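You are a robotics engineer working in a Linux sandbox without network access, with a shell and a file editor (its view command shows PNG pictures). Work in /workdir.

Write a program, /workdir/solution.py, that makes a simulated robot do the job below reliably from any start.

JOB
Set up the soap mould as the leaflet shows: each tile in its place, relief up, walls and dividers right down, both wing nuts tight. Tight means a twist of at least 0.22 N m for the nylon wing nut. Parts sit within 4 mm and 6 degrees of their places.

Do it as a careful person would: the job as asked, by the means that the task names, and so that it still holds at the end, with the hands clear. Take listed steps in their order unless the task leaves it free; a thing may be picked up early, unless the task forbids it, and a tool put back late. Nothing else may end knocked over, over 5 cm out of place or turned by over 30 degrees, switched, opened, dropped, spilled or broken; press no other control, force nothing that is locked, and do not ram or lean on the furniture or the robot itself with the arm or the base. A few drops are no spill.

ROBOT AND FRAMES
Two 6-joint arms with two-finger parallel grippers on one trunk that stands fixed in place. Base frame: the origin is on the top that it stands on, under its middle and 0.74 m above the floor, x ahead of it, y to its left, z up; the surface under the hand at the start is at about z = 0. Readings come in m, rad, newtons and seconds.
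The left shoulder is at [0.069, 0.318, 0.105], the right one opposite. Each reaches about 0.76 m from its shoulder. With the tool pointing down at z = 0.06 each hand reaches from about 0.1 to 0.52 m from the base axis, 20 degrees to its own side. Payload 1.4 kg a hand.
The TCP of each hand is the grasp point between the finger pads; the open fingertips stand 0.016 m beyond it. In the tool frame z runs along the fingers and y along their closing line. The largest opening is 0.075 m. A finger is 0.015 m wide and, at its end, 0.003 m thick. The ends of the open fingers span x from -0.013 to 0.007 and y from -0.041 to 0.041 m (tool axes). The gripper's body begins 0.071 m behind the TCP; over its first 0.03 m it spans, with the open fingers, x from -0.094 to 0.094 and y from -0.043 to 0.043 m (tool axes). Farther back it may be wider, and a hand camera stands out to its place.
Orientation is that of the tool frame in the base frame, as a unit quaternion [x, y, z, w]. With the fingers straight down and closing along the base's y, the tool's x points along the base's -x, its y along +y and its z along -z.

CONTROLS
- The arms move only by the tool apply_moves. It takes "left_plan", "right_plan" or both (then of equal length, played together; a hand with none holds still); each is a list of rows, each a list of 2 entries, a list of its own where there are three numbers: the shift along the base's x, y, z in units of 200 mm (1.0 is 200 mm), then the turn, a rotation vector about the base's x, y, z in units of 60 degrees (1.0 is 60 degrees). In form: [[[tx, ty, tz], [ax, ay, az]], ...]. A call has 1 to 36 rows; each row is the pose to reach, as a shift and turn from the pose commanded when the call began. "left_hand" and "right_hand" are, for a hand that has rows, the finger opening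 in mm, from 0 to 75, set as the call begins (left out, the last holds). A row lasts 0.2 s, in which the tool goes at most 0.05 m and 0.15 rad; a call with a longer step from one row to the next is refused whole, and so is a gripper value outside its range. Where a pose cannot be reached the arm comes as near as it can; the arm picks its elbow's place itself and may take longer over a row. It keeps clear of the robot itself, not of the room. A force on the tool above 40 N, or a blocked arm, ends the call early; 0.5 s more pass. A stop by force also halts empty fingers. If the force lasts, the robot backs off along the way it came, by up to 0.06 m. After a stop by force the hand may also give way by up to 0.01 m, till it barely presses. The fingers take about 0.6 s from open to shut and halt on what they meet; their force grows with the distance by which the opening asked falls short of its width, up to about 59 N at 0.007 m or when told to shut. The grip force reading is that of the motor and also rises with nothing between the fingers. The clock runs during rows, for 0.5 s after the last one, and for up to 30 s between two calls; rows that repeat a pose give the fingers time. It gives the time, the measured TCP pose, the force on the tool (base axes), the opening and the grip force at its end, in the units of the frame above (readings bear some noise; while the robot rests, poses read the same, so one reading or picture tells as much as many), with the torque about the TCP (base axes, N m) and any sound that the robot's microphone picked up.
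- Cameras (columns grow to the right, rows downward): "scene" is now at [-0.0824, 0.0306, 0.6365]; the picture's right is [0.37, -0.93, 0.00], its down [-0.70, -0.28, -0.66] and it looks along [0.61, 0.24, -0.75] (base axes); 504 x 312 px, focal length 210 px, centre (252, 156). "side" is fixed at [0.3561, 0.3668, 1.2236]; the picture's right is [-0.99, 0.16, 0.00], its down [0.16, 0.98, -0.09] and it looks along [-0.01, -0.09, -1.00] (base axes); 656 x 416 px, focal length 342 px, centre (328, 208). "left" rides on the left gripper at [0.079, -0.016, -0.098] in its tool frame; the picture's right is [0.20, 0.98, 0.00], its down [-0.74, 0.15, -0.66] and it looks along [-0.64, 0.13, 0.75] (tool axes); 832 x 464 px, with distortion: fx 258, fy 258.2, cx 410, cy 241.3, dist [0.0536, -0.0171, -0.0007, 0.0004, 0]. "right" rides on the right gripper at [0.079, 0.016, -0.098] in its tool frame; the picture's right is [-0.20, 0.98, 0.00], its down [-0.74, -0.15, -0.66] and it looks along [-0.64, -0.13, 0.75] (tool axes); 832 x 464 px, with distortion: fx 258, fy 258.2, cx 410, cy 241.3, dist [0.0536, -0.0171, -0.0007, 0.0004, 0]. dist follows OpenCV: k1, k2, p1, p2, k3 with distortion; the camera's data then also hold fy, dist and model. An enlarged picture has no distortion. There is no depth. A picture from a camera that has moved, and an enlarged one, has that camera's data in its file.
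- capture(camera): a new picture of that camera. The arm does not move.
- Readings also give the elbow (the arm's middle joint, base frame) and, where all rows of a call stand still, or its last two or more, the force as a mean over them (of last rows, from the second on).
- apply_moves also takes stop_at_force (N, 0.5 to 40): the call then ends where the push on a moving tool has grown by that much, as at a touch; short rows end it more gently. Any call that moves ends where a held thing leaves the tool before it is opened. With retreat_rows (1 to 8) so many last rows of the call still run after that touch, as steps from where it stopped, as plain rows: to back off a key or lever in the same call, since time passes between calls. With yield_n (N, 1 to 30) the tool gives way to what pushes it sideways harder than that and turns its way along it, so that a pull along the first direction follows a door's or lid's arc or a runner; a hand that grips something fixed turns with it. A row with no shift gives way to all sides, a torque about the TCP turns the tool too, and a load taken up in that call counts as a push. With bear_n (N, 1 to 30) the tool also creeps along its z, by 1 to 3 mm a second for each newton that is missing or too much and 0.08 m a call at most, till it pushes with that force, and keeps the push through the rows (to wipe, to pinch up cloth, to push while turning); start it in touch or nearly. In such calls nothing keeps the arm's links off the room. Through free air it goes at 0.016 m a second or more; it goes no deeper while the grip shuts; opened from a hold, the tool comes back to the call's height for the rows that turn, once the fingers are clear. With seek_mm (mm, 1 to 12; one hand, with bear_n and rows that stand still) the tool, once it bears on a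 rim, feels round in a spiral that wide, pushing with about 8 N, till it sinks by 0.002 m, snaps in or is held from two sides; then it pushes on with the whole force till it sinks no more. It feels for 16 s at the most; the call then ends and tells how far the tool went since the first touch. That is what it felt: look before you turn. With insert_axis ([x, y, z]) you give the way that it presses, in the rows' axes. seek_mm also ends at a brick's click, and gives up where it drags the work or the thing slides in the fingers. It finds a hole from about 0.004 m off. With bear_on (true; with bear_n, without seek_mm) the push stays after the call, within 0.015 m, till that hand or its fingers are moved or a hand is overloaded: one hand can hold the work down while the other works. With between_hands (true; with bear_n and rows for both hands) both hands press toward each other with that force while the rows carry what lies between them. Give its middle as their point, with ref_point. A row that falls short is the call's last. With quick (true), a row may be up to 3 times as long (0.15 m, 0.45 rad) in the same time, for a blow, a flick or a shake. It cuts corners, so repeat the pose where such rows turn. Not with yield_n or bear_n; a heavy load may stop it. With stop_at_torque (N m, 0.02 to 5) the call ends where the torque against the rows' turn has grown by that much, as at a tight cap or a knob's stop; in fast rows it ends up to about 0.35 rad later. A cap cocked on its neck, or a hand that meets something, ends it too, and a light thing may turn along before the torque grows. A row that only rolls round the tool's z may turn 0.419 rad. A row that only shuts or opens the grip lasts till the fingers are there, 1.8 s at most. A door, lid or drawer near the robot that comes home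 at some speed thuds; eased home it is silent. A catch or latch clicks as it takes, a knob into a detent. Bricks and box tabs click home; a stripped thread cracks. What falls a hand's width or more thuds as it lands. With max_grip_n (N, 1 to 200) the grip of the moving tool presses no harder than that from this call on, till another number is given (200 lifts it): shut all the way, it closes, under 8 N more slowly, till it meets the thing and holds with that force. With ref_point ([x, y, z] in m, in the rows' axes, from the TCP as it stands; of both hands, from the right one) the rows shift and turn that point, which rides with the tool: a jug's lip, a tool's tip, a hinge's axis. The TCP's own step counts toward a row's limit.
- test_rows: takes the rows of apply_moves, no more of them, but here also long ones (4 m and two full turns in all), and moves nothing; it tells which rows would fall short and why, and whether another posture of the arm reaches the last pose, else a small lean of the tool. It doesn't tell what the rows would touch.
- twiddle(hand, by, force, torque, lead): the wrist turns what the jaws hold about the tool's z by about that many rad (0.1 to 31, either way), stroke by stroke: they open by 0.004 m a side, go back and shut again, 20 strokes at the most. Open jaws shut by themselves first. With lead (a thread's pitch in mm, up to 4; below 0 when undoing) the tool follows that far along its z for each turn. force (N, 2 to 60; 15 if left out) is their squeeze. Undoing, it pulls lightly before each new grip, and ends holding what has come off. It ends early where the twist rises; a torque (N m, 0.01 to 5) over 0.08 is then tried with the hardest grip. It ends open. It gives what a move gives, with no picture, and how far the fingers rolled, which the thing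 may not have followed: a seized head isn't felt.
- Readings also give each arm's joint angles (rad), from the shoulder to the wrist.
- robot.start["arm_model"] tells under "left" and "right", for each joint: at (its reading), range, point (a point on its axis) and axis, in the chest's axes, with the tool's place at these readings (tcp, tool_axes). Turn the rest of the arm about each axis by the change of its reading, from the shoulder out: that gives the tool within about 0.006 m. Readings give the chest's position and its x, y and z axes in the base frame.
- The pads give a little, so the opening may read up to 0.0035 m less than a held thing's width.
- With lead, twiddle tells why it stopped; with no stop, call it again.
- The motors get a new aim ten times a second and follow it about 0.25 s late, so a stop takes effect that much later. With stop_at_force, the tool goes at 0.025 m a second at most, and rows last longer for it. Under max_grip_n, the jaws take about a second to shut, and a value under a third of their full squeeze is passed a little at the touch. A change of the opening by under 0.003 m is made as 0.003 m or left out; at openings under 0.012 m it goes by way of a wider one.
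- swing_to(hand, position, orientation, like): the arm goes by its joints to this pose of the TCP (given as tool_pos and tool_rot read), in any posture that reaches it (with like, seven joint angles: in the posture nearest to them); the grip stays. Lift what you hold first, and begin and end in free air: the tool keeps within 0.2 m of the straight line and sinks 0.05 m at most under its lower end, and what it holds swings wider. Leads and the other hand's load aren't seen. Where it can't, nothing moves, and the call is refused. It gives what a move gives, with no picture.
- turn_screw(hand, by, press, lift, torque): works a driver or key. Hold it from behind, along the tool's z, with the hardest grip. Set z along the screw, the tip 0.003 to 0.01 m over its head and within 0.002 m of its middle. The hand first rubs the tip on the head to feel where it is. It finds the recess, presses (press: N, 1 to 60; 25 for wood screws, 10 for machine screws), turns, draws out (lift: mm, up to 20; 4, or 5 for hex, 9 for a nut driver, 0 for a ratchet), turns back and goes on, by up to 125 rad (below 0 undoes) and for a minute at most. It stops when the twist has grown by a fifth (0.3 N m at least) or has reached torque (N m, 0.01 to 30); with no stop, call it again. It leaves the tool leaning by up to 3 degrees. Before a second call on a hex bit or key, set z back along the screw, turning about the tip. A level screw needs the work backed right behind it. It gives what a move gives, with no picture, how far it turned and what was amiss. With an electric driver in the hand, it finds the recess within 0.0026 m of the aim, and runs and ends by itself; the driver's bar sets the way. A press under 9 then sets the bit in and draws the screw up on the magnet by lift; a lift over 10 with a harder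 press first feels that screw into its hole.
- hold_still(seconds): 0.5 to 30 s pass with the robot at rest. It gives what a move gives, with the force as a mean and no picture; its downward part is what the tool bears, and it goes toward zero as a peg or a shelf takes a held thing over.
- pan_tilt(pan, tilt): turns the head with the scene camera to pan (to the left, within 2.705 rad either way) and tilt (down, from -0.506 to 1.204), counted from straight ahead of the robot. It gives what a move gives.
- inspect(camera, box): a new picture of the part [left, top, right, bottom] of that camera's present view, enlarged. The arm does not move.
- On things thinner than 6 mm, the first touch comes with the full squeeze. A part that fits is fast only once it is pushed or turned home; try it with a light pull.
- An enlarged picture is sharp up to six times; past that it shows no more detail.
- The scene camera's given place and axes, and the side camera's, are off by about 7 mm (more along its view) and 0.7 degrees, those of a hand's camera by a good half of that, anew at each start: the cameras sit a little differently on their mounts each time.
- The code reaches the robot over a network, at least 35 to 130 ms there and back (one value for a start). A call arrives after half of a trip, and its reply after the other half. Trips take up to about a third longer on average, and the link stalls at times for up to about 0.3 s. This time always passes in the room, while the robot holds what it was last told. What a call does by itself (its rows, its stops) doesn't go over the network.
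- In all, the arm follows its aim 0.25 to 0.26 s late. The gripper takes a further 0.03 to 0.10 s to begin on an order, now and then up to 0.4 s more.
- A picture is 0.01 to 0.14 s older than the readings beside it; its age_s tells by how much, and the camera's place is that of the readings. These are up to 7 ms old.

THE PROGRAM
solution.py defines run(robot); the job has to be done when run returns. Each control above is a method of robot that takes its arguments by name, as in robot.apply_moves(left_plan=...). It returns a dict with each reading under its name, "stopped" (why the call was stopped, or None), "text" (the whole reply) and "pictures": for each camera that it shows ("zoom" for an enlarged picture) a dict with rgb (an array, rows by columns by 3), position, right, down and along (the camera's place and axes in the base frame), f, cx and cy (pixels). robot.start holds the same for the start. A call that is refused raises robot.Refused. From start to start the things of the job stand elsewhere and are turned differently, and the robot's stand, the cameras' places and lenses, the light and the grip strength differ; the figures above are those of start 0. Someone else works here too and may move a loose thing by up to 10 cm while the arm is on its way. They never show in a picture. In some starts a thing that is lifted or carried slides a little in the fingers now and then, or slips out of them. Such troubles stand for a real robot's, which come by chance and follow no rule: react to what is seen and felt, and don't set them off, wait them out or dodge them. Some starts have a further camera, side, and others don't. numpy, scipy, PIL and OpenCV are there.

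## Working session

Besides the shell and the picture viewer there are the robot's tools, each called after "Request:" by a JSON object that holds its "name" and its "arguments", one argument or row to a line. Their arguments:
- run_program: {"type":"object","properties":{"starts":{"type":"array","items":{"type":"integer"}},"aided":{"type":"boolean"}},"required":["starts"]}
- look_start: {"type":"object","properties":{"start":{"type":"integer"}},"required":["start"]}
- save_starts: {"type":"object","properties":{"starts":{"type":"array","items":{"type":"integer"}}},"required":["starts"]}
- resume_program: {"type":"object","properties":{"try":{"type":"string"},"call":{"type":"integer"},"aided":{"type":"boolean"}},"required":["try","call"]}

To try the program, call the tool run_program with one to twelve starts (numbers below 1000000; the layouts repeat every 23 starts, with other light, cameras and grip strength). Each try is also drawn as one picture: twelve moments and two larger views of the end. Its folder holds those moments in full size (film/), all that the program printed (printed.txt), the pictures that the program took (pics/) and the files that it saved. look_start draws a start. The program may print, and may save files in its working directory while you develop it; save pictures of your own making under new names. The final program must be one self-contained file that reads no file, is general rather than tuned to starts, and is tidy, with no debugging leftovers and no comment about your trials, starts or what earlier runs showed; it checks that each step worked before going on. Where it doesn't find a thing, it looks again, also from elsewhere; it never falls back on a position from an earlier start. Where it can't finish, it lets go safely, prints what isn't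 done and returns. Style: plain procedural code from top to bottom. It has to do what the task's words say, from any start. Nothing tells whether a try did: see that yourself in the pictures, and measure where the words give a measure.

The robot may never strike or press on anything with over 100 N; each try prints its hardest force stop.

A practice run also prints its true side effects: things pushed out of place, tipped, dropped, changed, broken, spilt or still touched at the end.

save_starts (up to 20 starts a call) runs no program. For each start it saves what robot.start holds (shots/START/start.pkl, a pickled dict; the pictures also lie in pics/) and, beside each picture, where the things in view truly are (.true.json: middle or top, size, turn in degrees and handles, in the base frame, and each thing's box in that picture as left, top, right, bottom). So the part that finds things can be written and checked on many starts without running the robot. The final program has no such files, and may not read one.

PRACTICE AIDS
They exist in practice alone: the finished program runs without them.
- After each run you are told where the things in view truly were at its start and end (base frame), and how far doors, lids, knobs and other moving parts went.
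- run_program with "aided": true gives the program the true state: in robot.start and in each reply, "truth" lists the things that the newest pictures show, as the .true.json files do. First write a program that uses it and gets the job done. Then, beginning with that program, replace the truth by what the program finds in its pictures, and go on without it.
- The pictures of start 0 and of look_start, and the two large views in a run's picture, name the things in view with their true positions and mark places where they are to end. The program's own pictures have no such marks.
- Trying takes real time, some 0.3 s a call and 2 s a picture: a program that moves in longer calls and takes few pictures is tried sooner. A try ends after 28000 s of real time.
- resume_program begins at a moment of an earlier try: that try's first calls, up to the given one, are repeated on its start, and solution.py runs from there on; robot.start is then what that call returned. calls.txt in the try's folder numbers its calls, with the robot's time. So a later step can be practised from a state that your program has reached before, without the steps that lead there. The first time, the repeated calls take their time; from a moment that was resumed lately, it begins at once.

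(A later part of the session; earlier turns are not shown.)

```bash
cd /workdir; cat src/3_vision.py src/5_motion.py
```

```text
# ---------------------------------------------------------------- fitting shapes to pictures

OPPONENT = np.array([[0.33, 0.33, 0.33], [2.5, -2.5, 0.0], [0.0, 2.0, -2.0]], np.float32)


def opponent(rgb):
    """Brightness, red against green and green against blue, on a log scale."""
    return np.log(rgb + 10).astype(np.float32) @ OPPONENT.T


def camera_pose(picture):
    R = np.array([picture["right"], picture["down"], picture["along"]]).T
    return pose(Rotation.from_matrix(R).as_matrix(), picture["position"])


def make_view(picture, body, mount):
    """A picture whose camera sits at mount on the named body."""
    return {"rgb": cv2.GaussianBlur(picture["rgb"].astype(np.float32), (0, 0), 0.6), "f": picture["f"],
            "centre": np.array([picture["cx"], picture["cy"]]) - 0.5, "size": np.array(picture["rgb"].shape[1::-1]),
            "body": body, "mount": mount, "reported": camera_pose(picture)}


def project(view, points):
    return view["centre"] + view["f"] * points[..., :2] / np.maximum(points[..., 2:], 1e-3)


def rays_of(view, camera, uv):
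    return np.c_[(uv - view["centre"]) / view["f"], np.ones(len(uv))] @ camera[:3, :3].T


def sample(image, uv):
    flat = uv.reshape(-1, 2).astype(np.float32)
    padded = np.vstack([flat, np.zeros((1024 - len(flat) % 1024, 2), np.float32)]).reshape(-1, 1024, 2)
    out = cv2.remap(image, padded, None, cv2.INTER_LINEAR, borderMode=cv2.BORDER_REPLICATE)
    return out.reshape(-1, *image.shape[2:])[:len(flat)].reshape(uv.shape[:-1] + image.shape[2:])


def cast(origin, rays, placed):
    """The first hit of each ray: its depth, material and surface normal. placed holds (name, shape, pose)."""
    depth = np.where(rays[:, 2] < -1e-6, -origin[2] / np.minimum(rays[:, 2], -1e-6), 9.0)
    material = np.where(depth < 2, MATERIALS.index("table"), MATERIALS.index("room"))
    normal = np.tile([0.0, 0.0, 1.0], (len(rays), 1))
    depth = depth * 1.1 + 0.01
    for _, solid, T in placed:
        o, d = (origin - T[:3, 3]) @ T[:3, :3], rays @ T[:3, :3] + 1e-12
        a, b = (solid["box"][0] - 1e-4 - o) / d, (solid["box"][1] + 1e-4 - o) / d
        near = np.nonzero(np.maximum(np.minimum(a, b).max(1), 0) < np.maximum(a, b).min(1))[0]
        for faces, m in zip(solid["planes"], solid["material"] if len(near) else []):
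            slope = faces[:, :3] @ d[near].T + 1e-15
            t = -(faces[:, :3] @ o + faces[:, 3])[:, None] / slope
            t_in = np.where(slope < 0, t, -9)
            enter = t_in.max(0)
            hit = (enter < np.where(slope > 0, t, 9).min(0)) & (enter > 0) & (enter < depth[near])
            k = near[hit]
            depth[k], material[k], normal[k] = enter[hit], m, faces[t_in[:, hit].argmax(0), :3] @ T[:3, :3].T
    return depth, material, normal


def visible_edges(view, scene, poses, wanted, spacing):
    """Edge points of the wanted bodies that show in a view, each with the colour step expected across it.

    scene holds (name of a body, shape, the shape's pose on that body)."""
    camera, scene = poses[view["body"]] @ view["mount"], scene + view.get("only here", [])
    placed = [(name, solid, poses[name] @ local) for name, solid, local in scene]
    found = [np.zeros((0, 9))]
    for k, (name, solid, T) in enumerate(placed):
        if name in wanted and set(solid["material"]) != {MATERIALS.index("unknown")}:
            M = inv(camera) @ T
            points = apply(M, solid["points"])
            uv = project(view, points)
            step = project(view, points + solid["tangents"] @ M[:3, :3].T) - uv
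            length = norm(step) + 1e-9
            keep = np.nonzero((points[:, 2] > 0.02) & (uv > 4).all(1) & (uv < view["size"] - 5).all(1))[0]
            keep = keep[np.diff(np.floor(np.cumsum(length[keep]) / spacing), prepend=0) > 0]
            found.append(np.c_[np.full(len(keep), k), apply(scene[k][2], solid["points"][keep]), uv[keep],
                               step[keep, ::-1] * [1, -1] / length[keep, None], points[keep, 2]])
    found = np.vstack(found)
    found = found[cast(camera[:3, 3], rays_of(view, camera, found[:, 4:6]), placed)[0] > found[:, 8] - 0.0008]
    uv, across, n = found[:, 4:6], found[:, 6:8], len(found)
    depth, material, normal = cast(camera[:3, 3], rays_of(view, camera, np.vstack([uv - across, uv + across])), placed)
    up = normal[:, 2]
    colour = opponent(ALBEDO[material] * (0.52 + 0.48 * up * np.abs(up).clip(0.5) * np.where(up > 0, 1, 0.4))[:, None])
    change, known = colour[n:] - colour[:n], material != MATERIALS.index("unknown")
    black = material == MATERIALS.index("black")
    keep = (norm(change) > 0.2) & known[:n] & known[n:] & ~(black[:n] & black[n:])
    keep &= np.minimum(depth[:n], depth[n:]) > found[:, 8] - 0.012
    found = found[keep]
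    return {"body": np.array([scene[int(k)][0] for k in found[:, 0]], str), "point": found[:, 1:4],
            "uv": found[:, 4:6], "across": found[:, 6:8], "change": change[keep]}


def by_shade_alone(edges):
    """Which edges part two faces of much the same hue, so that it depends on the light how they show."""
    return norm(edges["change"][:, 1:]) < 0.35


def edge_candidates(view, edges, reach):
    """Up to three places along each edge's normal where the picture changes in the expected way, and how well."""
    t = np.arange(-int(reach) - 3, int(reach) + 4)
    across = edges["across"]
    line = edges["uv"][:, None] + t[None, :, None] * across[:, None]
    profile = sum(sample(view["rgb"], line + k * (across[:, None, ::-1] * [1, -1])) for k in (-1.5, 0, 1.5)) / 3
    colour = opponent(profile)
    step = colour[:, 4:] - colour[:, :-4] + colour[:, 3:-1] - colour[:, 1:-3]
    size = norm(edges["change"])[:, None]
    agree = np.einsum("ntc,nc->nt", step, edges["change"] / size)
    quality = np.clip(agree / 1.8 / np.minimum(size, 0.9), 0, 1) * np.clip(1.5 * agree / (norm(step) + 1e-6), 0, 1)
    quality = np.maximum(quality, by_shade_alone(edges)[:, None] * np.clip(norm(step) - 0.15, 0, 0.25))
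    slope = norm(profile[:, 3:-1] - profile[:, 1:-3])
    a, b, c = slope[:, :-2], slope[:, 1:-1], slope[:, 2:]
    quality = np.where((b >= a) & (b > c) & (b > 4) & (quality[:, 1:-1] > 0.12), quality[:, 1:-1], 0)
    at = t[3:-3] + 0.5 * (a - c) / np.minimum(a - 2 * b + c, -1e-6) + (edges["uv"] * across).sum(1, keepdims=True)
    best = np.argsort(-quality, axis=1)[:, :3]
    return np.take_along_axis(at, best, 1), np.take_along_axis(quality, best, 1)


def edge_points(edges, poses):
    world = np.zeros_like(edges["point"])
    for name in set(edges["body"]):
        k = edges["body"] == name
        world[k] = apply(poses[name], edges["point"][k])
    return world


def edge_residuals(view, edges, poses, free, width):
    """Each edge point's gap (pixels) to its best candidate, its weight, and how the free bodies change the gap."""
    camera = poses[view["body"]] @ view["mount"]
    world, across = edge_points(edges, poses), edges["across"]
    points = apply(inv(camera), world)
    gaps = (project(view, points) * across).sum(1, keepdims=True) - edges["at"]
    merit = edges["quality"] * np.clip(1 - (gaps / width) ** 2, 0, 1) ** 2
    best = merit.argmax(1)[:, None]
    push = view["f"] / points[:, 2:] * np.c_[across, -(across * points[:, :2]).sum(1) / points[:, 2]] @ camera[:3, :3].T
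    J = np.zeros((len(gaps), 6 * len(free)))
    for i, name in enumerate(free):
        sign = (edges["body"] == name) - float(view["body"] == name)
        k = np.nonzero(sign)[0]
        J[k, 6 * i:6 * i + 6] = sign[k, None] * np.c_[push[k], np.cross(world[k] - poses[name][:3, 3], push[k])]
    return np.take_along_axis(gaps, best, 1)[:, 0], np.take_along_axis(merit, best, 1)[:, 0], J


def prior(body, parent, nominal, mm, degrees, frame=None):
    """Says that a body lies at nominal on its parent, give or take a shift and a turn in a frame on that parent."""
    sigma = np.r_[np.broadcast_to(mm, 3) / 1000, np.radians(np.broadcast_to(degrees, 3))]
    return {"body": body, "parent": parent, "nominal": nominal, "sigma": sigma, "frame": pose(p=nominal[:3, 3]) if frame is None else frame}


def lever(arm_of_lever):
    """Takes a shift and turn to the shift and turn of a point that lies so far off."""
    L = np.eye(6)
    L[:3, 3:] = np.cross(arm_of_lever, np.eye(3))
    return L


def prior_terms(priors, poses, free):
    H, g = 1e-6 * np.eye(6 * len(free)), np.zeros(6 * len(free))
    for p in priors:
        T, P = poses[p["body"]], poses[p["parent"]] if p["parent"] else np.eye(4)
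        frame = P @ p["frame"]
        A = np.kron(np.eye(2), frame[:3, :3].T) / p["sigma"][:, None] @ lever(frame[:3, 3] - (P @ p["nominal"])[:3, 3])
        J = np.zeros((6, 6 * len(free)))
        J[:, 6 * free.index(p["body"]):][:, :6] = A
        if p["parent"] in free:
            J[:, 6 * free.index(p["parent"]):][:, :6] = -A @ lever(T[:3, 3] - P[:3, 3])
        H += J.T @ J
        g += J.T @ A @ offset(T, P @ p["nominal"])
    return H, g


def fit(views, scene, poses, priors, wanted, reaches=(8, 4, 3), spacing=5.0):
    """Moves the bodies that have a prior till the wanted edges meet the pictures' edges.

    Gives the poses, each wanted body's share of edge points found and their number, and each moved body's covariance."""
    poses, free = dict(poses), [p["body"] for p in priors]
    for reach in reaches:
        seen = [(view, visible_edges(view, scene, poses, wanted, spacing)) for view in views]
        seen = [(view, edges) for view, edges in seen if len(edges["uv"])]
        for view, edges in seen:
            edges["at"], edges["quality"] = edge_candidates(view, edges, reach)
        for width in np.linspace(1.6, 0.6, 4) * reach:
            H, g = prior_terms(priors, poses, free)
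            for view, edges in seen:
                gap, weight, J = edge_residuals(view, edges, poses, free, width)
                weight = weight / max(width / 2.5, 1) ** 2
                H += J.T @ (J * weight[:, None])
                g += J.T @ (gap * weight)
            for name, d in zip(free, -np.linalg.solve(H, g).reshape(-1, 6)):
                poses[name] = nudged(poses[name], d)
    tally = {name: np.zeros(3) for name in wanted}
    for view, edges in seen:
        gap, weight, _ = edge_residuals(view, edges, poses, [], 2.5)
        worth = np.where(by_shade_alone(edges), 1, 2.5)
        for name, good, value in zip(edges["body"], (weight > 0.1) & (np.abs(gap) < 1.3), worth):
            tally[name] += good * value, value, 1
    covariance = np.linalg.inv(H)
    return {"poses": poses, "share": {name: found / (expected + 4) for name, (found, expected, _) in tally.items()},
            "count": {name: int(count) for name, (_, _, count) in tally.items()},
            "covariance": {name: covariance[6 * i:6 * i + 6, 6 * i:6 * i + 6] for i, name in enumerate(free)}}


def gradient_maps(view, blur):
    if blur not in view.setdefault("maps", {}):
        scale = max(blur / 1.5, 1)
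        colour = opponent(cv2.resize(view["rgb"], None, fx=1 / scale, fy=1 / scale, interpolation=cv2.INTER_AREA))
        g = np.stack([cv2.Sobel(colour, cv2.CV_32F, 1, 0), cv2.Sobel(colour, cv2.CV_32F, 0, 1)]) / 4
        g /= np.sqrt((g ** 2).sum((0, 3), keepdims=True) + 0.25 ** 2)
        view["maps"][blur] = [cv2.GaussianBlur(half, (0, 0), min(blur / scale, 1.2)) for half in g], scale
    return view["maps"][blur]


def search(views, scene, poses, moved, wanted, mm, degrees, frame=None):
    """A coarse search: moves some bodies together, by about so much in the given frame, to where the edges fit best."""
    rng = np.random.default_rng(0)
    frame = pose(p=poses[moved[0]][:3, 3]) if frame is None else frame
    axes, centre = frame[:3, :3], frame[:3, 3]
    spread = np.r_[np.broadcast_to(mm, 3) / 1000, np.radians(np.broadcast_to(degrees, 3))]
    seen = []
    for view in views:
        edges = visible_edges(view, scene, poses, wanted, 6.0)
        k = np.nonzero(np.isin(edges["body"], moved) != (view["body"] in moved))[0]
        k = rng.permutation(k)[:260 // len(views)]
        if len(k):
            way = edges["change"][k] / norm(edges["change"][k])[:, None]
            seen.append((view, edge_points(edges, poses)[k] - centre, edges["across"][k], way))
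    if not seen:
        return dict(poses)

    def places(d, view, points):
        R, moves = rot(d[:, 3:] @ axes.T), d[:, None, :3] @ axes.T
        camera = poses[view["body"]] @ view["mount"]
        points = (points - moves) @ R if view["body"] in moved else points @ R.transpose(0, 2, 1) + moves
        return project(view, (points + centre - camera[:3, 3]) @ camera[:3, :3])

    d = np.vstack([np.zeros(6), rng.normal(size=(1200, 6)) * spread])
    stray = max(np.median(norm(places(d[:50], view, points) - places(d[:1], view, points))) for view, points, _, _ in seen)
    for blur in [b for b in (12, 8, 5, 3) if b < stray / 2.2] + [2, 1.5]:
        score = -0.004 * ((d / (spread + 1e-9)) ** 2).sum(1) * sum(len(points) for _, points, _, _ in seen)
        for view, points, across, way in seen:
            (gx, gy), scale = gradient_maps(view, blur)
            uv = places(d, view, points)
            at = (uv + 0.5) / scale - 0.5
            answer = ((sample(gx, at) * across[:, :1] + sample(gy, at) * across[:, 1:]) * way).sum(2)
            score += (np.maximum(answer, -0.05) * ((uv > 0) & (uv < view["size"])).all(2)).sum(1)
        best = d[np.argsort(-score)[:20]]
        step = spread * min(0.45, blur / stray) * rng.uniform(0.3, 1.3, (600, 1))
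        d = np.vstack([best, np.repeat(best, 30, 0) + rng.normal(size=(600, 6)) * step])
    M = pose(p=axes @ best[0, :3]) @ turned(np.eye(4), rot(axes @ best[0, 3:]), centre)
    return {name: M @ T if name in moved else T for name, T in poses.items()}


# ---------------------------------------------------------------- moving

OUT_OF_REACH = "out of reach"


class Setback(Exception):
    """A step did not work; the message says what was seen or felt."""


def note(job, reply):
    job["now"].update(reply)
    return reply


def read_pose(job, arm):
    return pose(Rotation.from_quat(job["now"][arm + "_tool_rot"]).as_matrix(), job["now"][arm + "_tool_pos"])


def joints(job, arm):
    return inverse(arm, read_pose(job, arm))[0]


def tool(job, arm):
    return tool_for(job, arm, joints(job, arm))


def opening(job, arm):
    return job["now"][arm + "_opening"]


def aim(job, arm):
    """Where the tool was last told to go."""
    return tool_for(job, arm, job["command"][arm])


def rows_between(arm, a, b):
    """Joint angles that lead from a to b in steps that a row can take."""
    d = offset(forward(arm, b), forward(arm, a))
    steps = np.linspace(a, b, int(max(norm(d[:3]) / 0.044, norm(d[3:]) / 0.135, np.abs(b - a).max() / 0.3)) + 2)
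    return [b] if len(steps) == 2 else [q for pair in zip(steps, steps[1:]) for q in rows_between(arm, *pair)]


def play(job, arm, path, jaws=None, **options):
    """Sends the arm through a list of joint angles, a row each. Gives the reason if it was stopped or fell short."""
    path = [job["command"][arm]] + [np.clip(q, Q_LOW + 0.005, Q_HIGH - 0.005) for q in path]
    rows = path[:1] + [q for pair in zip(path, path[1:]) for q in rows_between(arm, *pair)]
    if jaws is not None:
        options[arm + "_hand"] = float(np.clip(jaws * 1000, 0, 75))
    for first in range(0, len(rows) - 1, 36):
        poses = forward(arm, rows[first:first + 37])
        plan = [(offset(T, poses[0]) / np.repeat([0.2, np.pi / 3], 3)).reshape(2, 3).tolist() for T in poses[1:]]
        stopped = note(job, job["robot"].apply_moves(**{arm + "_plan": plan}, **options))["stopped"]
        if OUT_OF_REACH in job["now"]["text"] and np.abs(joints(job, arm) - rows[first + len(plan)]).max() > 0.12:
            stopped = stopped or OUT_OF_REACH
        job["command"][arm] = joints(job, arm) if stopped else rows[first + len(plan)]
        if stopped or OUT_OF_REACH in job["now"]["text"]:
            job["adrift"].add(arm)
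        held = job["held"]
        if held and held["arm"] == arm:
            job["poses"][held["name"]] = tool(job, arm) @ held["in_hand"]
            if opening(job, arm) < held["least opening"]:
                job["held"] = None
                job["doubted"].add(held["name"])
                raise Setback(f"the {job['kind'][held['name']]} slipped out of the fingers")
        if stopped:
            return stopped
    return None


def line(start, end, step):
    d = offset(end, start)
    n = int(max(norm(d[:3]), 0.2 * norm(d[3:])) / step - 1e-6) + 1
    return [nudged(start, d * k / n) for k in range(1, n + 1)]


def glide(job, arm, targets, step=0.015, **options):
    """Moves the tool along straight lines through the targets."""
    corners = [aim(job, arm)] + list(targets)
    poses = [T for a, b in zip(corners, corners[1:]) for T in line(a, b, step)]
    return play(job, arm, joints_for(job, arm, np.array(poses))[0], **options)


def set_jaws(job, arm, width, force=200):
    play(job, arm, [job["command"][arm]], jaws=width, max_grip_n=force)


def lag(job, arm):
    """How far the aim lies beyond the tool, which weight and friction hold back."""
    limit = np.repeat([0.016, 0.08], 3)
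    return np.clip(offset(aim(job, arm), tool(job, arm)), -limit, limit)


def reach(job, arm, target, **options):
    return glide(job, arm, [nudged(target, lag(job, arm))], **options)


def move_by(job, arm, x=0.0, y=0.0, z=0.0, **options):
    return glide(job, arm, [shift(x, y, z) @ aim(job, arm)], **options)


def line_up(job, arm, target, points, within, way=(0, 0, -1), trim=None):
    """Comes at the target along way, again and again, till the points that ride with the tool land within so much."""
    trim, way, forces = lag(job, arm) if trim is None else trim, np.array(way, float), []
    for n in range(9):
        near = nudged(target, trim)
        stopped = glide(job, arm, [pose(p=-0.009 * way) @ near, near], step=0.006)
        forces.append(np.array(job["now"][arm + "_force"]))
        if stopped or norm(forces[-1] - forces[0]) > 10:
            raise Setback(f"the {arm} hand meets something while lining up")
        error = offset(target, tool(job, arm))
        misses = error[:3] + np.cross(error[3:], points - target[:3, 3])
        if norm(np.cross(misses, way)).max() < within * (1 + 0.12 * n) and abs(error[:3] @ way) < 0.003:
            break
        trim = trim + error * (0.8 if n < 2 else 0.5)
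    job["hanging"] = {"force": job["now"][arm + "_force"][2], "lag": lag(job, arm)}


def bearing_force(job, arm):
    """How much harder the tool is pushed up than when it last hung free."""
    return job["now"][arm + "_force"][2] - job["hanging"]["force"]


def lower(job, arm, target, press=4.0):
    """Lowers the tool to the target, pressing lightly where it hangs back. Gives how far above it ends."""
    for n in range(6):
        error = offset(target, tool(job, arm))
        if n and (error[2] > -0.001 or bearing_force(job, arm) > press or lag(job, arm)[2] < -0.0155):
            break
        down = max(error[2] - 0.0005, -0.004) if n else error[2]
        if glide(job, arm, [nudged(aim(job, arm), np.r_[error[:2] / 2, down, error[3:] / 2])], step=0.005, stop_at_force=20):
            break
    return tool(job, arm)[2, 3] - target[2, 3]


def ease_off(job, arm, lean=(0, 0, 0)):
    """Takes the load off the tool, but for a light push the way of lean."""
    glide(job, arm, [shift(0, 0, 0.001) @ pose(p=lean) @ tool(job, arm)])


def holds(job, arm):
    return job["held"] is not None and job["held"]["arm"] == arm


def travel(job, arm, q, jaws=None):
    """Takes the arm to the joint angles q, over and around what is on the bench. An idle other arm is put to rest first."""
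    other, held = other_arm(arm), job["held"]
    if not holds(job, other) and np.abs(q - Q_REST).max() > 0.01:
        rest(job, other)
    job["out"].add(arm)
    job["joint_error"][arm] = job["calibration"][arm]
    balls, around = hand_balls(arm, opening(job, arm)), obstacles(job, [held["name"]] if holds(job, arm) else [])
    if holds(job, arm):
        balls = np.vstack([balls, part_balls(job["kind"][held["name"]], held["in_hand"])])
    if other in job["out"]:
        around["blocks"] = around["blocks"] + hand_blocks(tool(job, other), opening(job, other)) + link_blocks(job, other, joints(job, other))
    path, room = route(job, arm, job["command"][arm], q, balls, around)
    tools = tool_for(job, arm, path)
    turn = np.abs(np.diff(path, axis=0)).max(1)
    gone = np.maximum(norm(np.diff(tools[:, :3, 3], axis=0)), 0.3 * turn) / np.clip(room[1:], 0.012, 0.036)
    time = np.r_[0, np.cumsum(gone + 1e-6)]
    rows = np.array([np.interp(np.linspace(0, time[-1], int(time[-1]) + 2)[1:], time, angles) for angles in path.T]).T
    stopped = play(job, arm, list(rows) + [q], jaws=jaws)
    if stopped:
        raise Setback(f"the {arm} arm was stopped on its way: {stopped}")
    if arm in job["adrift"] and room[-1] > 0.008:
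        T = forward(arm, q)
        try:
            note(job, job["robot"].swing_to(hand=arm, position=T[:3, 3].tolist(), orientation=Rotation.from_matrix(T[:3, :3]).as_quat().tolist(),
                                            like=np.insert(q, 2, 0).tolist()))
            job["adrift"].discard(arm)
        except job["robot"].Refused:
            pass


def travel_to(job, arm, T, jaws=None):
    job["joint_error"][arm] = job["calibration"][arm]
    travel(job, arm, np.clip(joints_for(job, arm, T)[0], Q_LOW + 0.01, Q_HIGH - 0.01), jaws)


def rest(job, arm):
    if arm in job["out"]:
        travel(job, arm, Q_REST)
        job["out"].discard(arm)
```

```bash
cd /workdir; sed -n 92,120p src/6_looking.py; cat src/4_planning.py
```

```text
        return prior(name, None, T, *((1.5, 0.3) if name in ARMS else (0.8, 0.1)))
    if held and held["name"] == name:
        slide, in_hand = 0.3 if held["checked"] else 3, inv(poses[held["arm"]]) @ T
        if job["kind"][name] == "nut":
            return prior(name, held["arm"], in_hand, (0.3, slide, slide), (5, 1.5, 12), in_hand @ shift(0, 0, 0.015))
        return prior(name, held["arm"], in_hand, (slide, 0.3, slide), (0.4, 4, 0.4), shift(-0.004, 0, 0.002))
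    if name in job["placed"] and job["kind"][name] == "nut":
        on_base = inv(poses["base"]) @ T
        return prior(name, "base", pose(rz(heading(on_base)), np.r_[job["placed"][name][:2, 3], on_base[2, 3]]), (0.3, 0.3, 3), (2, 2, 10))
    if name in job["placed"]:
        play = (0.3, 0.3, 0.5) if job["kind"][name] in ("block", "cleat") else (0.5, 0.6, 0.5)
        return prior(name, "base", nearest_alike(job["kind"][name], job["placed"][name], inv(poses["base"]) @ T), play, (0.5, 0.3, 1))
    flat, gap = levelled(job["kind"][name], T)
    if lies_flat(job["kind"][name], T):
        return prior(name, None, flat, (8, 8, 0.3), (2, 10, 10), pose(rz(heading(T)), flat[:3, 3]))
    if gap < 0.0025:
        return prior(name, None, flat, (8, 8, 0.2), (0.15, 0.15, 5))
    return prior(name, None, T, (8, 8, 1.5), (3, 3, 5))


def shows(job, result, name):
    """How well a part's edges were found; a glossy black nut never shows all of its own."""
    return min(result["share"][name] / (0.75 if job["kind"][name] == "nut" else 1), 1)


def mould(job):
    return ["base"] + list(job["placed"])



# ---------------------------------------------------------------- keeping clear of things

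def grid(xs, ys, zs, radius):
    return np.array([(x, y, z, radius) for x in xs for y in ys for z in zs], float) / 1000


def finger_balls():
    """Balls (x, y, z, radius) that cover a finger; y counts outward from its pad."""
    balls = []
    for z in (15.5, 13, 10, 7, 4, 1, -2.5, -6, -10):
        back, thickness = -5 - 0.79 * (16 - z), 3.1 + 0.174 * (16 - z)
        balls.append(grid(np.linspace(back + 0.5, 7, int((7 - back) / 5) + 2), (0.8, thickness - 0.5), [z], 0.5))
    for z, back, thickness in ((-16, -30, 9), (-23, -34, 12), (-31, -40, 15), (-39, -48, 19), (-47, -58, 23), (-55, -72, 27)):
        balls.append(grid(np.linspace(back + 3, 5, int((7 - back) / 9) + 2), (3.5, thickness - 3), [z], 4.5))
    return np.vstack(balls)


FINGER_BALLS = finger_balls()
PALM_BALLS = np.vstack([grid(np.linspace(-62, -6, 4), np.linspace(-42, 42, 5), [-80], 17), grid([-86], np.linspace(-42, 42, 5), [-73], 17),
                        grid([-44], [0], (-120, -160, -200, -240), 50), grid((15, 35, 55), (-8, 8), [-122], 16)])
FOREARM_BALLS, WRIST_BALLS = grid([0], [0], (0, 70, 130, 190, 252), 48), grid((-58, -30, 0), [0], [74], 36)


def hand_balls(arm, opening):
    camera = grid([83], [-16 * SIDE[arm]], [-103], 25)
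    return np.vstack([(FINGER_BALLS + [0, opening / 2, 0, 0]) * [1, k, 1, 1] for k in (-1, 1)] + [PALM_BALLS, camera])


def part_balls(kind, in_hand):
    low, high = SHAPES[kind]["box"] * 1000
    balls = grid(*[np.linspace(a, b, int((b - a) / 12) + 2) for a, b in zip(low, high)], 0)
    balls[:, :3] = apply(in_hand, balls[:, :3])
    return balls


def block_at(T, box):
    """An obstacle: the box (low corner, high corner) in the frame T."""
    box = np.asarray(box, float)
    T, half = T @ pose(p=box.mean(0)), (box[1] - box[0]) / 2
    extent = np.abs(T[:3, :3]) @ half
    return T, half, T[:3, 3] - extent, T[:3, 3] + extent


ROBOT_BOXES = ([(pose(ry(-0.31), (-0.006, 0, 0.15)), [[-0.08, -0.035, -0.05], [0, 0.035, 0.55]]),
                (pose(), [[-0.05, -0.04, 0], [0.025, 0.04, 0.115]]), (pose(), [[-0.05, -0.055, 0], [0.055, 0.055, 0.04]])]
               + [(pose(p=arm_foot(arm)), box) for arm in ARMS
                  for box in ([[-0.05, -0.05, 0], [0.06, 0.05, 0.15]], [[-0.04, -0.1, 0], [0.04, 0.1, 0.022]])])
FINGER_BOXES = np.array([[(-18, 0, 0), (7.5, 6.2, 16)], [(-30.5, 0, -16), (7.5, 9, 0)],
                         [(-45, 0, -36), (8, 19, -16)], [(-74, 0, -60), (8, 29, -36)]]) / 1000
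BODY_BOXES = np.array([[(-102, -60, -97), (11, 60, -57)], [(-94, -50, -290), (6, 50, -97)], [(0, -41, -140), (108, 41, -78)]]) / 1000
BENCH, CELL = np.array([[0.03, -0.72], [0.78, 0.92]]), 0.004
UNSEEN = block_at(pose(), [[0.12, -1, 0], [1, 1, 0.085]])


def hand_blocks(T, opening):
    fingers = [np.sort((box + [0, opening / 2, 0]) * [1, k, 1], 0) for box in FINGER_BOXES for k in (-1, 1)]
    return [block_at(T, box) for box in fingers + list(BODY_BOXES)]


def link_blocks(job, arm, q):
    frames = job["stand"][arm] @ links(arm, q + job["joint_error"][arm])
    return [block_at(T, mask["box"]) for T, mask in zip(frames, (LINK_MASK, LINK_MASK, WRIST_MASK))]


def free_of_clutter(clutter, xy):
    """How far each point lies from the bench's edges and from the things on it that are not part of the job."""
    return sample(clutter, (xy - BENCH[0])[..., ::-1] / CELL)


def obstacles(job, without=()):
    stand = pose(p=np.mean([job["stand"][arm][:3, 3] for arm in ARMS], 0))
    blocks = [block_at(stand @ T, box) for T, box in ROBOT_BOXES] + job["walls"] + [UNSEEN] * (not job["calibrated"])
    for name, T in job["poses"].items():
        if name not in without:
            solid = SHAPES[job["kind"][name]]
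            blocks = blocks + [block_at(T, box) for box in (solid["boxes"] if name in ("base", "rack") else [solid["box"]])]
    return {"blocks": blocks, "clutter": job["clutter"]}


def clearance(poses, balls, around, most=0.04, bench=True):
    """For each pose, the least gap between the balls that it carries and the bench or the obstacles."""
    points = balls[:, :3] @ poses[:, :3, :3].transpose(0, 2, 1) + poses[:, None, :3, 3]
    radius, height = np.broadcast_to(balls[:, 3], points.shape[:2]), points[..., 2]
    gap = np.minimum((height - radius).min(1), most) if bench else np.full(len(poses), most)
    if "clutter" in around:
        beside = free_of_clutter(around["clutter"], points[..., :2]) + 0.3 * np.maximum(height - 0.08, 0)
        gap = np.minimum(gap, (np.maximum(beside, height - 0.32) - radius).min(1))
    low, high = (points - radius[..., None]).min(1) - most, (points + radius[..., None]).max(1) + most
    for T, half, block_low, block_high in around.get("blocks", []):
        near = np.nonzero((low < block_high).all(1) & (high > block_low).all(1))[0]
        if len(near):
            out = np.abs((points[near] - T[:3, 3]) @ T[:3, :3]) - half
            gap[near] = np.minimum(gap[near], (norm(np.maximum(out, 0)) + np.minimum(out.max(2), 0) - radius[near]).min(1))
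    return gap


def room_for_arm(job, arm, q, around):
    _, fore, wrist = (job["stand"][arm] @ T for T in links(arm, q + job["joint_error"][arm]))
    return np.minimum(clearance(fore, FOREARM_BALLS, around), clearance(wrist, WRIST_BALLS, around))


def route(job, arm, start, end, balls, around):
    """A list of joint angles from start to end that goes up, across and down again, and the room along it."""
    def rise(q, height):
        T = tool_for(job, arm, q)
        steps = np.arange(0.01, height - T[2, 3], 0.01)
        higher = joints_for(job, arm, pose(p=np.outer(steps, [0, 0, 1])) @ T)[0]
        return np.vstack([q, np.clip(higher, Q_LOW + 0.02, Q_HIGH - 0.02)])

    def across(a, b):
        return np.linspace(a, b, int(np.abs(b - a).max() / 0.035) + 2)

    best = None
    for height, drawn_in in ((0, 0), (0.07, 0), (0.11, 0), (0.15, 0), (0.19, 0), (0.24, 0), (0.19, 0.5), (0.24, 0.5), (0.3, 0), (0.3, 0.9)):
        up, down = rise(start, height), rise(end, height)[::-1]
        corners = [up[-1], down[0]]
        if drawn_in:
            corners[1:1] = [q + drawn_in * np.array([0, 1, 1, 0, 0, 0]) * ([0, -0.5, 1.9, 0, 0, 0] - q) for q in corners]
        path = np.vstack([up] + [across(a, b) for a, b in zip(corners, corners[1:])] + [down])
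        tools = tool_for(job, arm, path)
        room = np.minimum(clearance(tools, balls, around), room_for_arm(job, arm, path, around))
        gone = np.r_[0, np.cumsum(norm(np.diff(tools[:, :3, 3], axis=0)) + 0.1 * norm(np.diff(path[:, 3:], axis=0)))]
        wanted = np.minimum(0.02, np.minimum(room[0] - 0.002 + 0.2 * gone, room[-1] - 0.002 + 0.2 * (gone[-1] - gone)))
        lack = (wanted - room).max()
        if best is None or lack < best[2] - 0.001:
            best = path, room, lack
        if lack <= 0.001:
            break
    return best[:2]


# ---------------------------------------------------------------- grasps

def grasps_across(kind, axis, box, anchors, angles, least_area):
    """Tool poses in a part's frame that close along axis on the box (mm), the fingertips at the anchors."""
    box, found = np.array(box, float).reshape(3, 2).T / 1000, []
    pad = np.array([(x, 0, z) for z in np.arange(15, -20, -2.0) for x in np.arange(6.5, -5 - 0.79 * (16 - z), -2.0)]) / 1000
    closing, first = np.eye(3)[axis], np.eye(3)[2 if axis < 2 else 0]
    for sign in (-1, 1):
        for angle in angles:
            along = rot(closing * angle) @ -first
            R = np.c_[np.cross(sign * closing, along), sign * closing, along]
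            for anchor in anchors(along):
                T = pose(R, np.array(anchor) / 1000 - R @ [0.001, 0, 0.016])
                touch = apply(T, pad)
                touch = touch[((touch >= box[0]) & (touch <= box[1])).all(1)]
                if len(touch) * 4 >= least_area:
                    lever = touch.mean(0) - middle(kind)
                    lever[2] *= 0.3
                    span = max(SHAPES[kind]["box"][1] - SHAPES[kind]["box"][0])
                    cost = 100 / min(len(touch) * 4, 330) + (norm(lever) / (0.012 + 0.12 * span)) ** 2
                    found.append((T, box[1, axis] - box[0, axis], cost + 1.5 * (box[1, axis] - box[0, axis] > 0.06)))
    return found


def grasp_table(kind):
    def at(xs, ys, zs):
        return lambda along: [(x, y, z) for x in xs for y in ys for z in zs]

    def on_wings(along):
        (y, z), (way_y, way_z) = np.abs(along[1:]), np.sign(along[1:])
        if z > 0.88:
            return [[0, 0, 15.5] + 7.5 * along]
        return [(0, way_y * (6.3 - 6.2 * z), 15.5 + way_z * 6.2 * y * min(1, 2 * z))]

    def on_edges(xs, reach):
        return lambda along: [(x, np.sign(along[1]) * (reach - 6.3 * abs(along[0])), 25) for x in xs]

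    angles = np.radians(np.arange(0, 360, 7.5 if kind == "nut" else 10))
    if kind in TILES:
        box = (-33.5, 33.5, -23.5, 23.5, 0, 13)
        ways = [(1, box, at((-18, 0, 18), [0], (3.8, 6.5, 9.2)), 70), (0, box, at([0], (-10, 0, 10), (3.8, 6.5, 9.2)), 70)]
    elif kind == "wall":
        box = (-140, 140, -7, 7, 0, 50)
        ways = [(1, box, at((-85, -60, -18, 0, 18, 60, 85), [0], [25]), 150), (2, box, on_edges((-128, -100, -70, -35, 0, 35, 70, 100, 128), 4.5), 90)]
    elif kind == "block":
        box = (-15, 15, -51, 51, 0, 50)
        ways = [(0, box, at([0], (-30, -15, 0, 15, 30), (18, 25, 32)), 150), (2, box, at((-3, 3), (-36, -20, 20, 36), [25]), 150)]
    elif kind == "long divider":
        box = (-111.5, 111.5, -2, 2, 0, 50)
        ways = [(1, box, at((-70, -12, 0, 12, 70), [0], (18, 25, 32)), 150), (2, box, on_edges((-100, -80, -58, -12, 12, 58, 80, 100), 1.2), 20)]
    elif kind == "short divider":
        box = (-55.5, 55.5, -2, 2, 0, 50)
        ways = [(1, box, at((-36, -28, -20, -12, 12, 20, 28, 36), [0], (18, 27, 34)), 150), (2, box, on_edges((-46, -32, -18, 18, 32, 46), 1.2), 20)]
    elif kind == "cleat":
        box = (-15, 15, -78, 78, 10, 24)
        ways = [(0, box, at([0], (-60, -40, -20, 0, 20, 40, 60), (13, 16, 19)), 90), (2, box, at((-5, 5), (-45, -20, 20, 45), [17]), 120)]
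    else:
        ways = [(0, (-19, 19, -7, 7, 10, 21), on_wings, 20)]
    found = [g for axis, box, anchors, area in ways for g in grasps_across(kind, axis, box, anchors, angles, area)]
    tools, widths, costs = (np.array(column) for column in zip(*found))
    body = np.vstack([PALM_BALLS] + [hand_balls(arm, 0)[-1:] for arm in ARMS])
    free = clearance(tools, body, {"blocks": [block_at(pose(), SHAPES[kind]["box"])]}, bench=False) > 0.001
    upright = np.max([-(turn @ tools)[:, 2, 2] for turn in alike(kind)], 0) > 0.75
    return {"tool": tools[free], "width": widths[free], "cost": costs[free], "upright": upright[free]}


GRASPS = {kind: grasp_table(kind) for kind in ENTRY}
BACK_OFF = shift(0, 0, -0.045)


def grasp_at(kind, a, index):
    return {"arm": ARMS[a], "index": index, "tool": GRASPS[kind]["tool"][index], "width": GRASPS[kind]["width"][index]}


def room_for_hand(arm, tools, width, around):
    """The least gap that the hand, open by width, keeps on its way in to each tool pose."""
    return np.min([clearance(tools @ shift(0, 0, -back), hand_balls(arm, width), around, 0.012, False) for back in (0, 0.02, 0.045)], 0)


def jaws_for(arm, T, width, around):
    """How wide to open around a part: about halfway to its neighbours."""
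    return min(width + np.clip(room_for_hand(arm, T[None], width, around)[0] * 1.5, 0.003, 0.018), 0.075)


def reach_cost(job, arm, tools, lift):
    """What it costs an arm to work at these tool poses and above them; infinite where it cannot."""
    margin = np.min([joints_for(job, arm, T)[1] for T in (tools, shift(0, 0, lift) @ tools, tools @ shift(0, 0, -0.025))], 0)
    lean = np.arccos(np.clip(-tools[..., 2, 2], -1, 1))
    return np.where((margin > 0.025) & (lean < 1.1), 0.1 / np.clip(margin + 0.02, 0.01, 0.3) + (lean / 0.6) ** 2, np.inf)


def roll_of(T):
    return np.arctan(T[2, 0] / T[2, 1])


def as_gripped(kind, T):
    """The pose that a part's grasps go by. A lying nut may have rolled onto a wing; the hand follows that slope only a little."""
    if not lies_flat(kind, T):
        return T
    return pose(T[:3, :3] @ rz(-0.7 * roll_of(T)), np.r_[T[:2, 3], 0.0075 + 0.007 * abs(roll_of(T))])


def grasp_costs(job, name, T, around, seat=False, only=None):
    """The cost of each grasp (arms by grasps) for taking or leaving a part at the pose T."""
    kind = job["kind"][name]
    table = GRASPS[kind]
    tools = as_gripped(kind, T) @ table["tool"]
    costs = np.array([reach_cost(job, arm, tools, ENTRY[kind] + 0.008 if seat else 0.025) for arm in ARMS]) + table["cost"] / 2
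    if only is not None:
        costs[~only] = np.inf
    for row, arm in zip(costs, ARMS):
        for width in np.unique(table["width"][np.isfinite(row)]):
            k = np.nonzero(np.isfinite(row) & (table["width"] == width))[0]
            room, over_bench = room_for_hand(arm, tools[k], width, around), clearance(tools[k], hand_balls(arm, width), {}, 0.004)
            room = np.minimum(room, room_for_arm(job, arm, joints_for(job, arm, tools[k])[0], around) - 0.006)
            cramped = (1 if seat else 3) * (1 - room / 0.012) ** 2 + 2 * np.maximum(1 - room / 0.0015, 0) + 0.4 * (1 - over_bench / 0.004) ** 2
            row[k] += np.where(np.minimum(room, over_bench) > 0.0002, cramped, np.inf)
    return costs


def spots_for(kind, rests, around):
    """Free places on the bench for a part: its poses when let go, its poses at rest, and how cramped each place is.

    rests holds pairs of turns, as let go and as at rest."""
    places = [(x, y) for x in np.arange(0.14, 0.53, 0.035) for y in np.arange(-0.48, 0.6, 0.04)]
    shifts, spots = pose(p=np.c_[places, np.zeros(len(places))]), []
    balls = part_balls(kind, pose())
    for yaw in np.arange(12) * np.pi / 6:
        for held, rest in rests:
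            held, rest = (shifts @ resting(kind, rz(yaw) @ R) for R in (held, rest))
            room = clearance(rest, balls, around, bench=False)
            spots += [(held[k], rest[k], 2 * (1 - room[k] / 0.04) ** 2) for k in np.nonzero(room > 0.014)[0]]
    spots = [spots[k] for k in np.random.default_rng(0).permutation(len(spots))[:900]]
    return [np.array(column) for column in zip(*spots)]


def seat_costs(job, name, seat, around):
    """The poses in which a part fits a seat, and for each the costs of leaving it there."""
    kind = job["kind"][name]
    turns = [pose(rz(a)) for a in np.arange(12) * np.pi / 6] if kind == "nut" else alike(kind)
    goals = [job["poses"]["base"] @ seat @ turn for turn in turns]
    return goals, np.array([grasp_costs(job, name, goal, around, seat=True) for goal in goals])


def shunned(job, kind):
    """An extra cost for each grasp (arms by grasps) that is much like one which has failed."""
    tools = GRASPS[kind]["tool"]
    costs = np.zeros((len(ARMS), len(tools)))
    for failed in job["failed"].get(kind, []):
        gap = norm(tools[:, :3, 3] - failed["tool"][:3, 3]) / 0.03 + norm((tools[:, :3, :3] - failed["tool"][:3, :3]).reshape(-1, 9))
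        costs[ARMS.index(failed["arm"])] += 2 * np.maximum(1 - gap, 0)
    return costs


# ---------------------------------------------------------------- planning a move
# A plan names a part, a grasp and the part's goal. There it goes into a seat, to the other hand's next grasp, or onto the bench.

def plan_by_way_of_bench(job, name, taking, leaving, around):
    """The first of several moves that bring a part to its seat with new grips in between, or None."""
    kind = job["kind"][name]
    table, rests = GRASPS[kind], [(np.eye(3), np.eye(3))]
    if kind == "nut":
        rests = [(rx(a), np.eye(3)) for a in np.radians([-15, 0, 15])] + [(rx(np.pi / 2),) * 2]
    spots = spots_for(kind, [[R @ turn[:3, :3] for R in pair] for pair in rests for turn in alike(kind)], around)
    if not spots or kind in DIVIDERS:
        return None
    held, rest, cramped = spots
    useful = [np.argsort(row)[:min(np.isfinite(row).sum(), 25)] for row in np.vstack([taking, leaving])]
    common = np.argsort(table["cost"] + 9 * ~table["upright"] * (kind != "nut") + np.random.default_rng(0).random(len(table["cost"])))
    for more, most_moves in ((0, 2), (200, 4)):
        k = np.unique(np.concatenate(useful + [common[:more]]))
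        put, take = (np.vstack([bench_costs(job, kind, poses[n:n + 100], k) for n in range(0, len(poses), 100)]) for poses in (held, rest))
        to_go = leaving[:, k]
        for _ in range(1, most_moves):
            onward = take + to_go
            total = (taking[:, k] + put).min((1, 2)) + onward.min((1, 2)) + cramped
            best = {"cost": np.inf}
            for n in np.argsort(total)[:40]:
                if best["cost"] <= total[n] + 1.0:
                    break
                only = np.zeros(taking.shape, bool)
                only[:, k] = np.isfinite(onward[n])
                after = (grasp_costs(job, name, rest[n], around, only=only)[:, k] + to_go).min()
                first = taking + grasp_costs(job, name, held[n], around, only=np.isfinite(taking))
                if first.min() + after + cramped[n] < best["cost"]:
                    grasp = grasp_at(kind, *np.unravel_index(first.argmin(), first.shape))
                    best = {"name": name, "grasp": grasp, "goal": held[n], "cost": first.min() + after + cramped[n]}
            if "name" in best:
                return best
            to_go = (put + (onward.min((1, 2)) + cramped)[:, None, None]).min(0)
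    return None


def bench_costs(job, kind, poses, k):
    """The costs (poses by arms by grasps) of the grasps k for a part on the bench, as if nothing stood near it."""
    tools, over_bench = np.array([as_gripped(kind, T) for T in poses])[:, None] @ GRASPS[kind]["tool"][k], {}
    tilts = [tuple(np.round(T[2], 4)) for T in poses]
    for tilt, row in zip(tilts, tools):
        if tilt not in over_bench:
            over_bench[tilt] = np.where(clearance(row, hand_balls("left", 0.05), {}) > 0.0002, GRASPS[kind]["cost"][k] / 2, np.inf)
    return np.stack([reach_cost(job, arm, tools, 0.025) + [over_bench[tilt] for tilt in tilts] for arm in ARMS], 1)


HAND_OVER_GAP, HAND_OVER_BACK = 0.02, 0.07


def room_between_hands(kind, given, k):
    """How near two hands come when one, with each of the grasps k, takes a part from the other's grasp."""
    tools, widths, room = GRASPS[kind]["tool"][k], GRASPS[kind]["width"][k], np.full(len(k), 0.03)
    for width in np.unique(widths):
        n = widths == width
        for back in shift(0, 0, 0), shift(0, 0, -HAND_OVER_BACK / 2), shift(0, 0, -HAND_OVER_BACK):
            coming = clearance(tools[n] @ back, hand_balls(other_arm(given["arm"]), min(width + HAND_OVER_GAP, 0.075)),
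                               {"blocks": hand_blocks(given["tool"], given["width"])}, 0.03, False)
            going = clearance(inv(tools[n]) @ given["tool"] @ back, hand_balls(given["arm"], min(given["width"] + HAND_OVER_GAP, 0.075)),
                              {"blocks": hand_blocks(pose(), width)}, 0.03, False)
            room[n] = np.min([room[n], coming, going], 0)
    return room


def margin_to_meet(job, arm, tools):
    return np.minimum(joints_for(job, arm, tools)[1], joints_for(job, arm, tools @ shift(0, 0, -HAND_OVER_BACK))[1])


def room_to_meet(job, tools, around):
    """The least gap that both arms, with their tools at these poses or drawn back, keep from all else and from each other's links."""
    room = []
    for arm in ARMS:
        other, poses = other_arm(arm), np.array([tools[arm], tools[arm] @ shift(0, 0, -HAND_OVER_BACK)])
        near = dict(around, blocks=around["blocks"] + link_blocks(job, other, joints_for(job, other, tools[other])[0]))
        room += [clearance(poses, hand_balls(arm, 0.06), near), room_for_arm(job, arm, joints_for(job, arm, poses)[0], near)]
    return np.min(room)


def plan_by_way_of_other_hand(job, name, taking, leaving, around):
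    """A move that passes a part from hand to hand in the air, so that it can be turned any way; or None."""
    kind, rng = job["kind"][name], np.random.default_rng(job["setbacks"])
    table, options = GRASPS[kind], []
    onward = np.minimum(leaving, np.where(table["upright"], 12 + table["cost"], np.inf))
    airborne = pose(Rotation.random(12000, rng).as_matrix(), rng.uniform((0.18, -0.25, 0.08), (0.46, 0.3, 0.26), (12000, 3)))
    reached = [airborne[margin_to_meet(job, arm, airborne) > 0.12] for arm in ARMS]
    for flat in np.argsort((taking + 2.5 * rng.random(taking.shape)).ravel())[:min(np.isfinite(taking).sum(), 20)]:
        a, g = np.unravel_index(flat, taking.shape)
        given = grasp_at(kind, a, g)
        k = np.argsort(onward[1 - a] + rng.random(len(onward[0])))[:min(np.isfinite(onward[1 - a]).sum(), 160)]
        room = room_between_hands(kind, given, k)
        k, room = k[room > 0.007][:40], room[room > 0.007][:40]
        goals = reached[a] @ inv(given["tool"])
        margin = np.minimum(margin_to_meet(job, ARMS[1 - a], goals[:, None] @ table["tool"][k]), margin_to_meet(job, ARMS[a], reached[a])[:, None])
        centre = goals[:, :3, :3] @ middle(kind) + goals[:, :3, 3]
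        over_mould = np.clip(1.6 - norm(apply(inv(job["poses"]["base"]), centre)[:, :2] / [0.2, 0.12]), 0, 1)
        cost = np.where(margin > 0.08, 0.3 / np.clip(margin, 0.01, 0.4), np.inf) + (12 * centre[:, 2] + 2 * over_mould)[:, None]
        cost += taking[a, g] + onward[1 - a, k] + 3 * (1 - room / 0.03) ** 2
        best = np.unravel_index(np.argsort(cost.ravel())[:min(np.isfinite(cost).sum(), 60)], cost.shape)
        options += [{"name": name, "grasp": given, "goal": goals[n], "next grasp": grasp_at(kind, 1 - a, k[m]), "cost": cost[n, m]} for n, m in zip(*best)]
    for plan in sorted(options, key=lambda plan: plan["cost"]):
        tools = {grasp["arm"]: plan["goal"] @ grasp["tool"] for grasp in (plan["grasp"], plan["next grasp"])}
        if clearance(plan["goal"][None], part_balls(kind, pose()), around)[0] > 0.025 and room_to_meet(job, tools, around) > 0.022:
            return plan
    return None


def rough_grasp(job, name):
    """Any grip that gets hold of a part, askew if need be: for one that lies too far off or too awkwardly. None if there is none."""
    kind, T, rng, n = job["kind"][name], job["poses"][name], np.random.default_rng(job["setbacks"]), 30000
    half = np.ptp(SHAPES[kind]["box"], axis=0) / 2
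    narrow = T[:3, :3].T[half < 0.035]
    closing = np.vstack([rng.choice(np.vstack([narrow, -narrow]), n // 3), rz(rng.uniform(0, 2 * np.pi, n - n // 3))[:, 1]])
    down = closing * closing[:, 2:] - [0, 0, 1] + 1e-9
    along = np.einsum("nij,nj->ni", rot(closing * rng.uniform(-1.1, 1.1, (n, 1))), down / norm(down)[:, None])
    tips, across = rng.uniform(-1, 1, (n, 3)) * np.maximum(0.8 * half, half - 0.006), closing @ T[:3, :3] + 1e-9
    ends = np.sort([(-half - tips) / across, (half - tips) / across], 0)
    tips = apply(T, middle(kind) + tips + across * (ends[0].max(1) + ends[1].min(1))[:, None] / 2)
    R = np.stack([np.cross(closing, along), closing, along], -1)
    tools = pose(R, tips - R @ [0.001, 0, 0.016])
    skew = np.arccos(np.minimum(np.abs(closing @ narrow.T).max(1), 1))
    fitness = (skew / 0.4) ** 2 + (norm(tips - 0.008 * along - apply(T, middle(kind))) / (0.005 + 0.25 * half.max())) ** 2
    fitness[tips[:, 2] < 0.0015 + 0.0063 * np.abs(R[:, 2, 0])] = np.inf
    around, best = obstacles(job), {"cost": np.inf}
    for arm in ARMS:
        costs = fitness + reach_cost(job, arm, tools, 0.025)
        k = np.argsort(costs)[:min(np.isfinite(costs).sum(), 500)]
        for width in (0.025, 0.045, 0.06, 0.075) if len(k) else ():
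            room = np.minimum(room_for_hand(arm, tools[k], width, around), room_for_arm(job, arm, joints_for(job, arm, tools[k])[0], around))
            clear = (room > 0.001) & (clearance(tools[k], hand_balls(arm, width), {}) > 0.0003)
            cost = np.where(clear, costs[k] + 5 * (1 - np.minimum(room / 0.006, 1)) ** 2, np.inf)
            if cost.min() < best["cost"]:
                tool = inv(as_gripped(kind, T)) @ tools[k[cost.argmin()]]
                best = {"arm": arm, "index": None, "tool": tool, "width": width - 0.003, "cost": cost.min()}
    return best if "arm" in best else None


def plan_aside(job, name, grasp):
    """A move that lays a part at a free place within easy reach, if possible much as it is turned now; or None."""
    kind, T, arm, around = job["kind"][name], job["poses"][name], grasp["arm"], obstacles(job, [name])
    level = levelled(kind, T)[0][:3, :3]
    choices = [[(level, level), (T[:3, :3], level)]] + [[(R @ turn[:3, :3],) * 2 for turn in alike(kind)] for R in rest_turns(kind)]
    for held, rest, cramped in filter(None, (spots_for(kind, rests, around) for rests in choices)):
        tools = np.array([as_gripped(kind, goal) for goal in held]) @ grasp["tool"]
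        centre, let_go_at = (poses[:, :3, :3] @ middle(kind) + poses[:, :3, 3] for poses in (rest, held))
        cost = reach_cost(job, arm, tools, 0.025) + 2 * cramped + 20 * (let_go_at - centre)[:, 2]
        cost += 4 * norm(centre - T[:3, 3]) + 40 * np.maximum(np.abs(norm(centre - arm_foot(arm)) - 0.3) - 0.06, 0)
        cost[clearance(tools, hand_balls(arm, grasp["width"]), {}) < -0.003] = np.inf
        for k in np.argsort(cost)[:np.isfinite(cost).sum()]:
            q = joints_for(job, arm, tools[k:k + 1])[0]
            if min(room_for_hand(arm, tools[k:k + 1], 0.075, around)[0], room_for_arm(job, arm, q, around)[0]) > 0.008:
                return {"name": name, "grasp": grasp, "goal": held[k], "cost": cost[k], "rough": True}
    return None


def plan_move(job, names, seats):
    """The best next move for one of the named parts toward one of the seats (kind, pose on the base), or None."""
    options, known, held = [], {}, job["held"]
    for name in names:
        kind, around = job["kind"][name], obstacles(job, [name])
        taking = shunned(job, kind) + (np.inf if held else grasp_costs(job, name, job["poses"][name], around))
        if held and held["index"] is not None and held["setbacks"] < 2:
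            taking[ARMS.index(held["arm"]), held["index"]] = 0
        for n in [n for n, (other, _) in enumerate(seats) if other == kind]:
            known[n] = known.get(n) or seat_costs(job, name, seats[n][1], around)
            goals, leaving = known[n]
            total = taking + leaving
            k, a, g = np.unravel_index(total.argmin(), total.shape)
            plan = {"name": name, "grasp": grasp_at(kind, a, g), "goal": goals[k], "seat": seats[n][1], "cost": total.min()}
            options.append((plan, taking, leaving.min(0) + shunned(job, kind), around))
    options = [option for option in options if np.isfinite(option[1].min() + option[2].min())]
    options.sort(key=lambda option: (option[0]["cost"], option[1].min() + option[2].min()))
    for plan, taking, leaving, around in options:
        detour = plan["cost"] > 9 and plan_by_way_of_bench(job, plan["name"], taking, leaving, around)
        if detour and detour["cost"] / 2 + 2 < plan["cost"]:
            return detour
        if np.isfinite(plan["cost"]):
            return plan
    for plan, taking, leaving, around in options:
        plan = plan_by_way_of_other_hand(job, plan["name"], taking, leaving, around)
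        if plan:
            return plan
    for name in names:
        grasp = held or rough_grasp(job, name)
        plan = grasp and plan_aside(job, name, grasp)
        if plan:
            return plan
    return None
```

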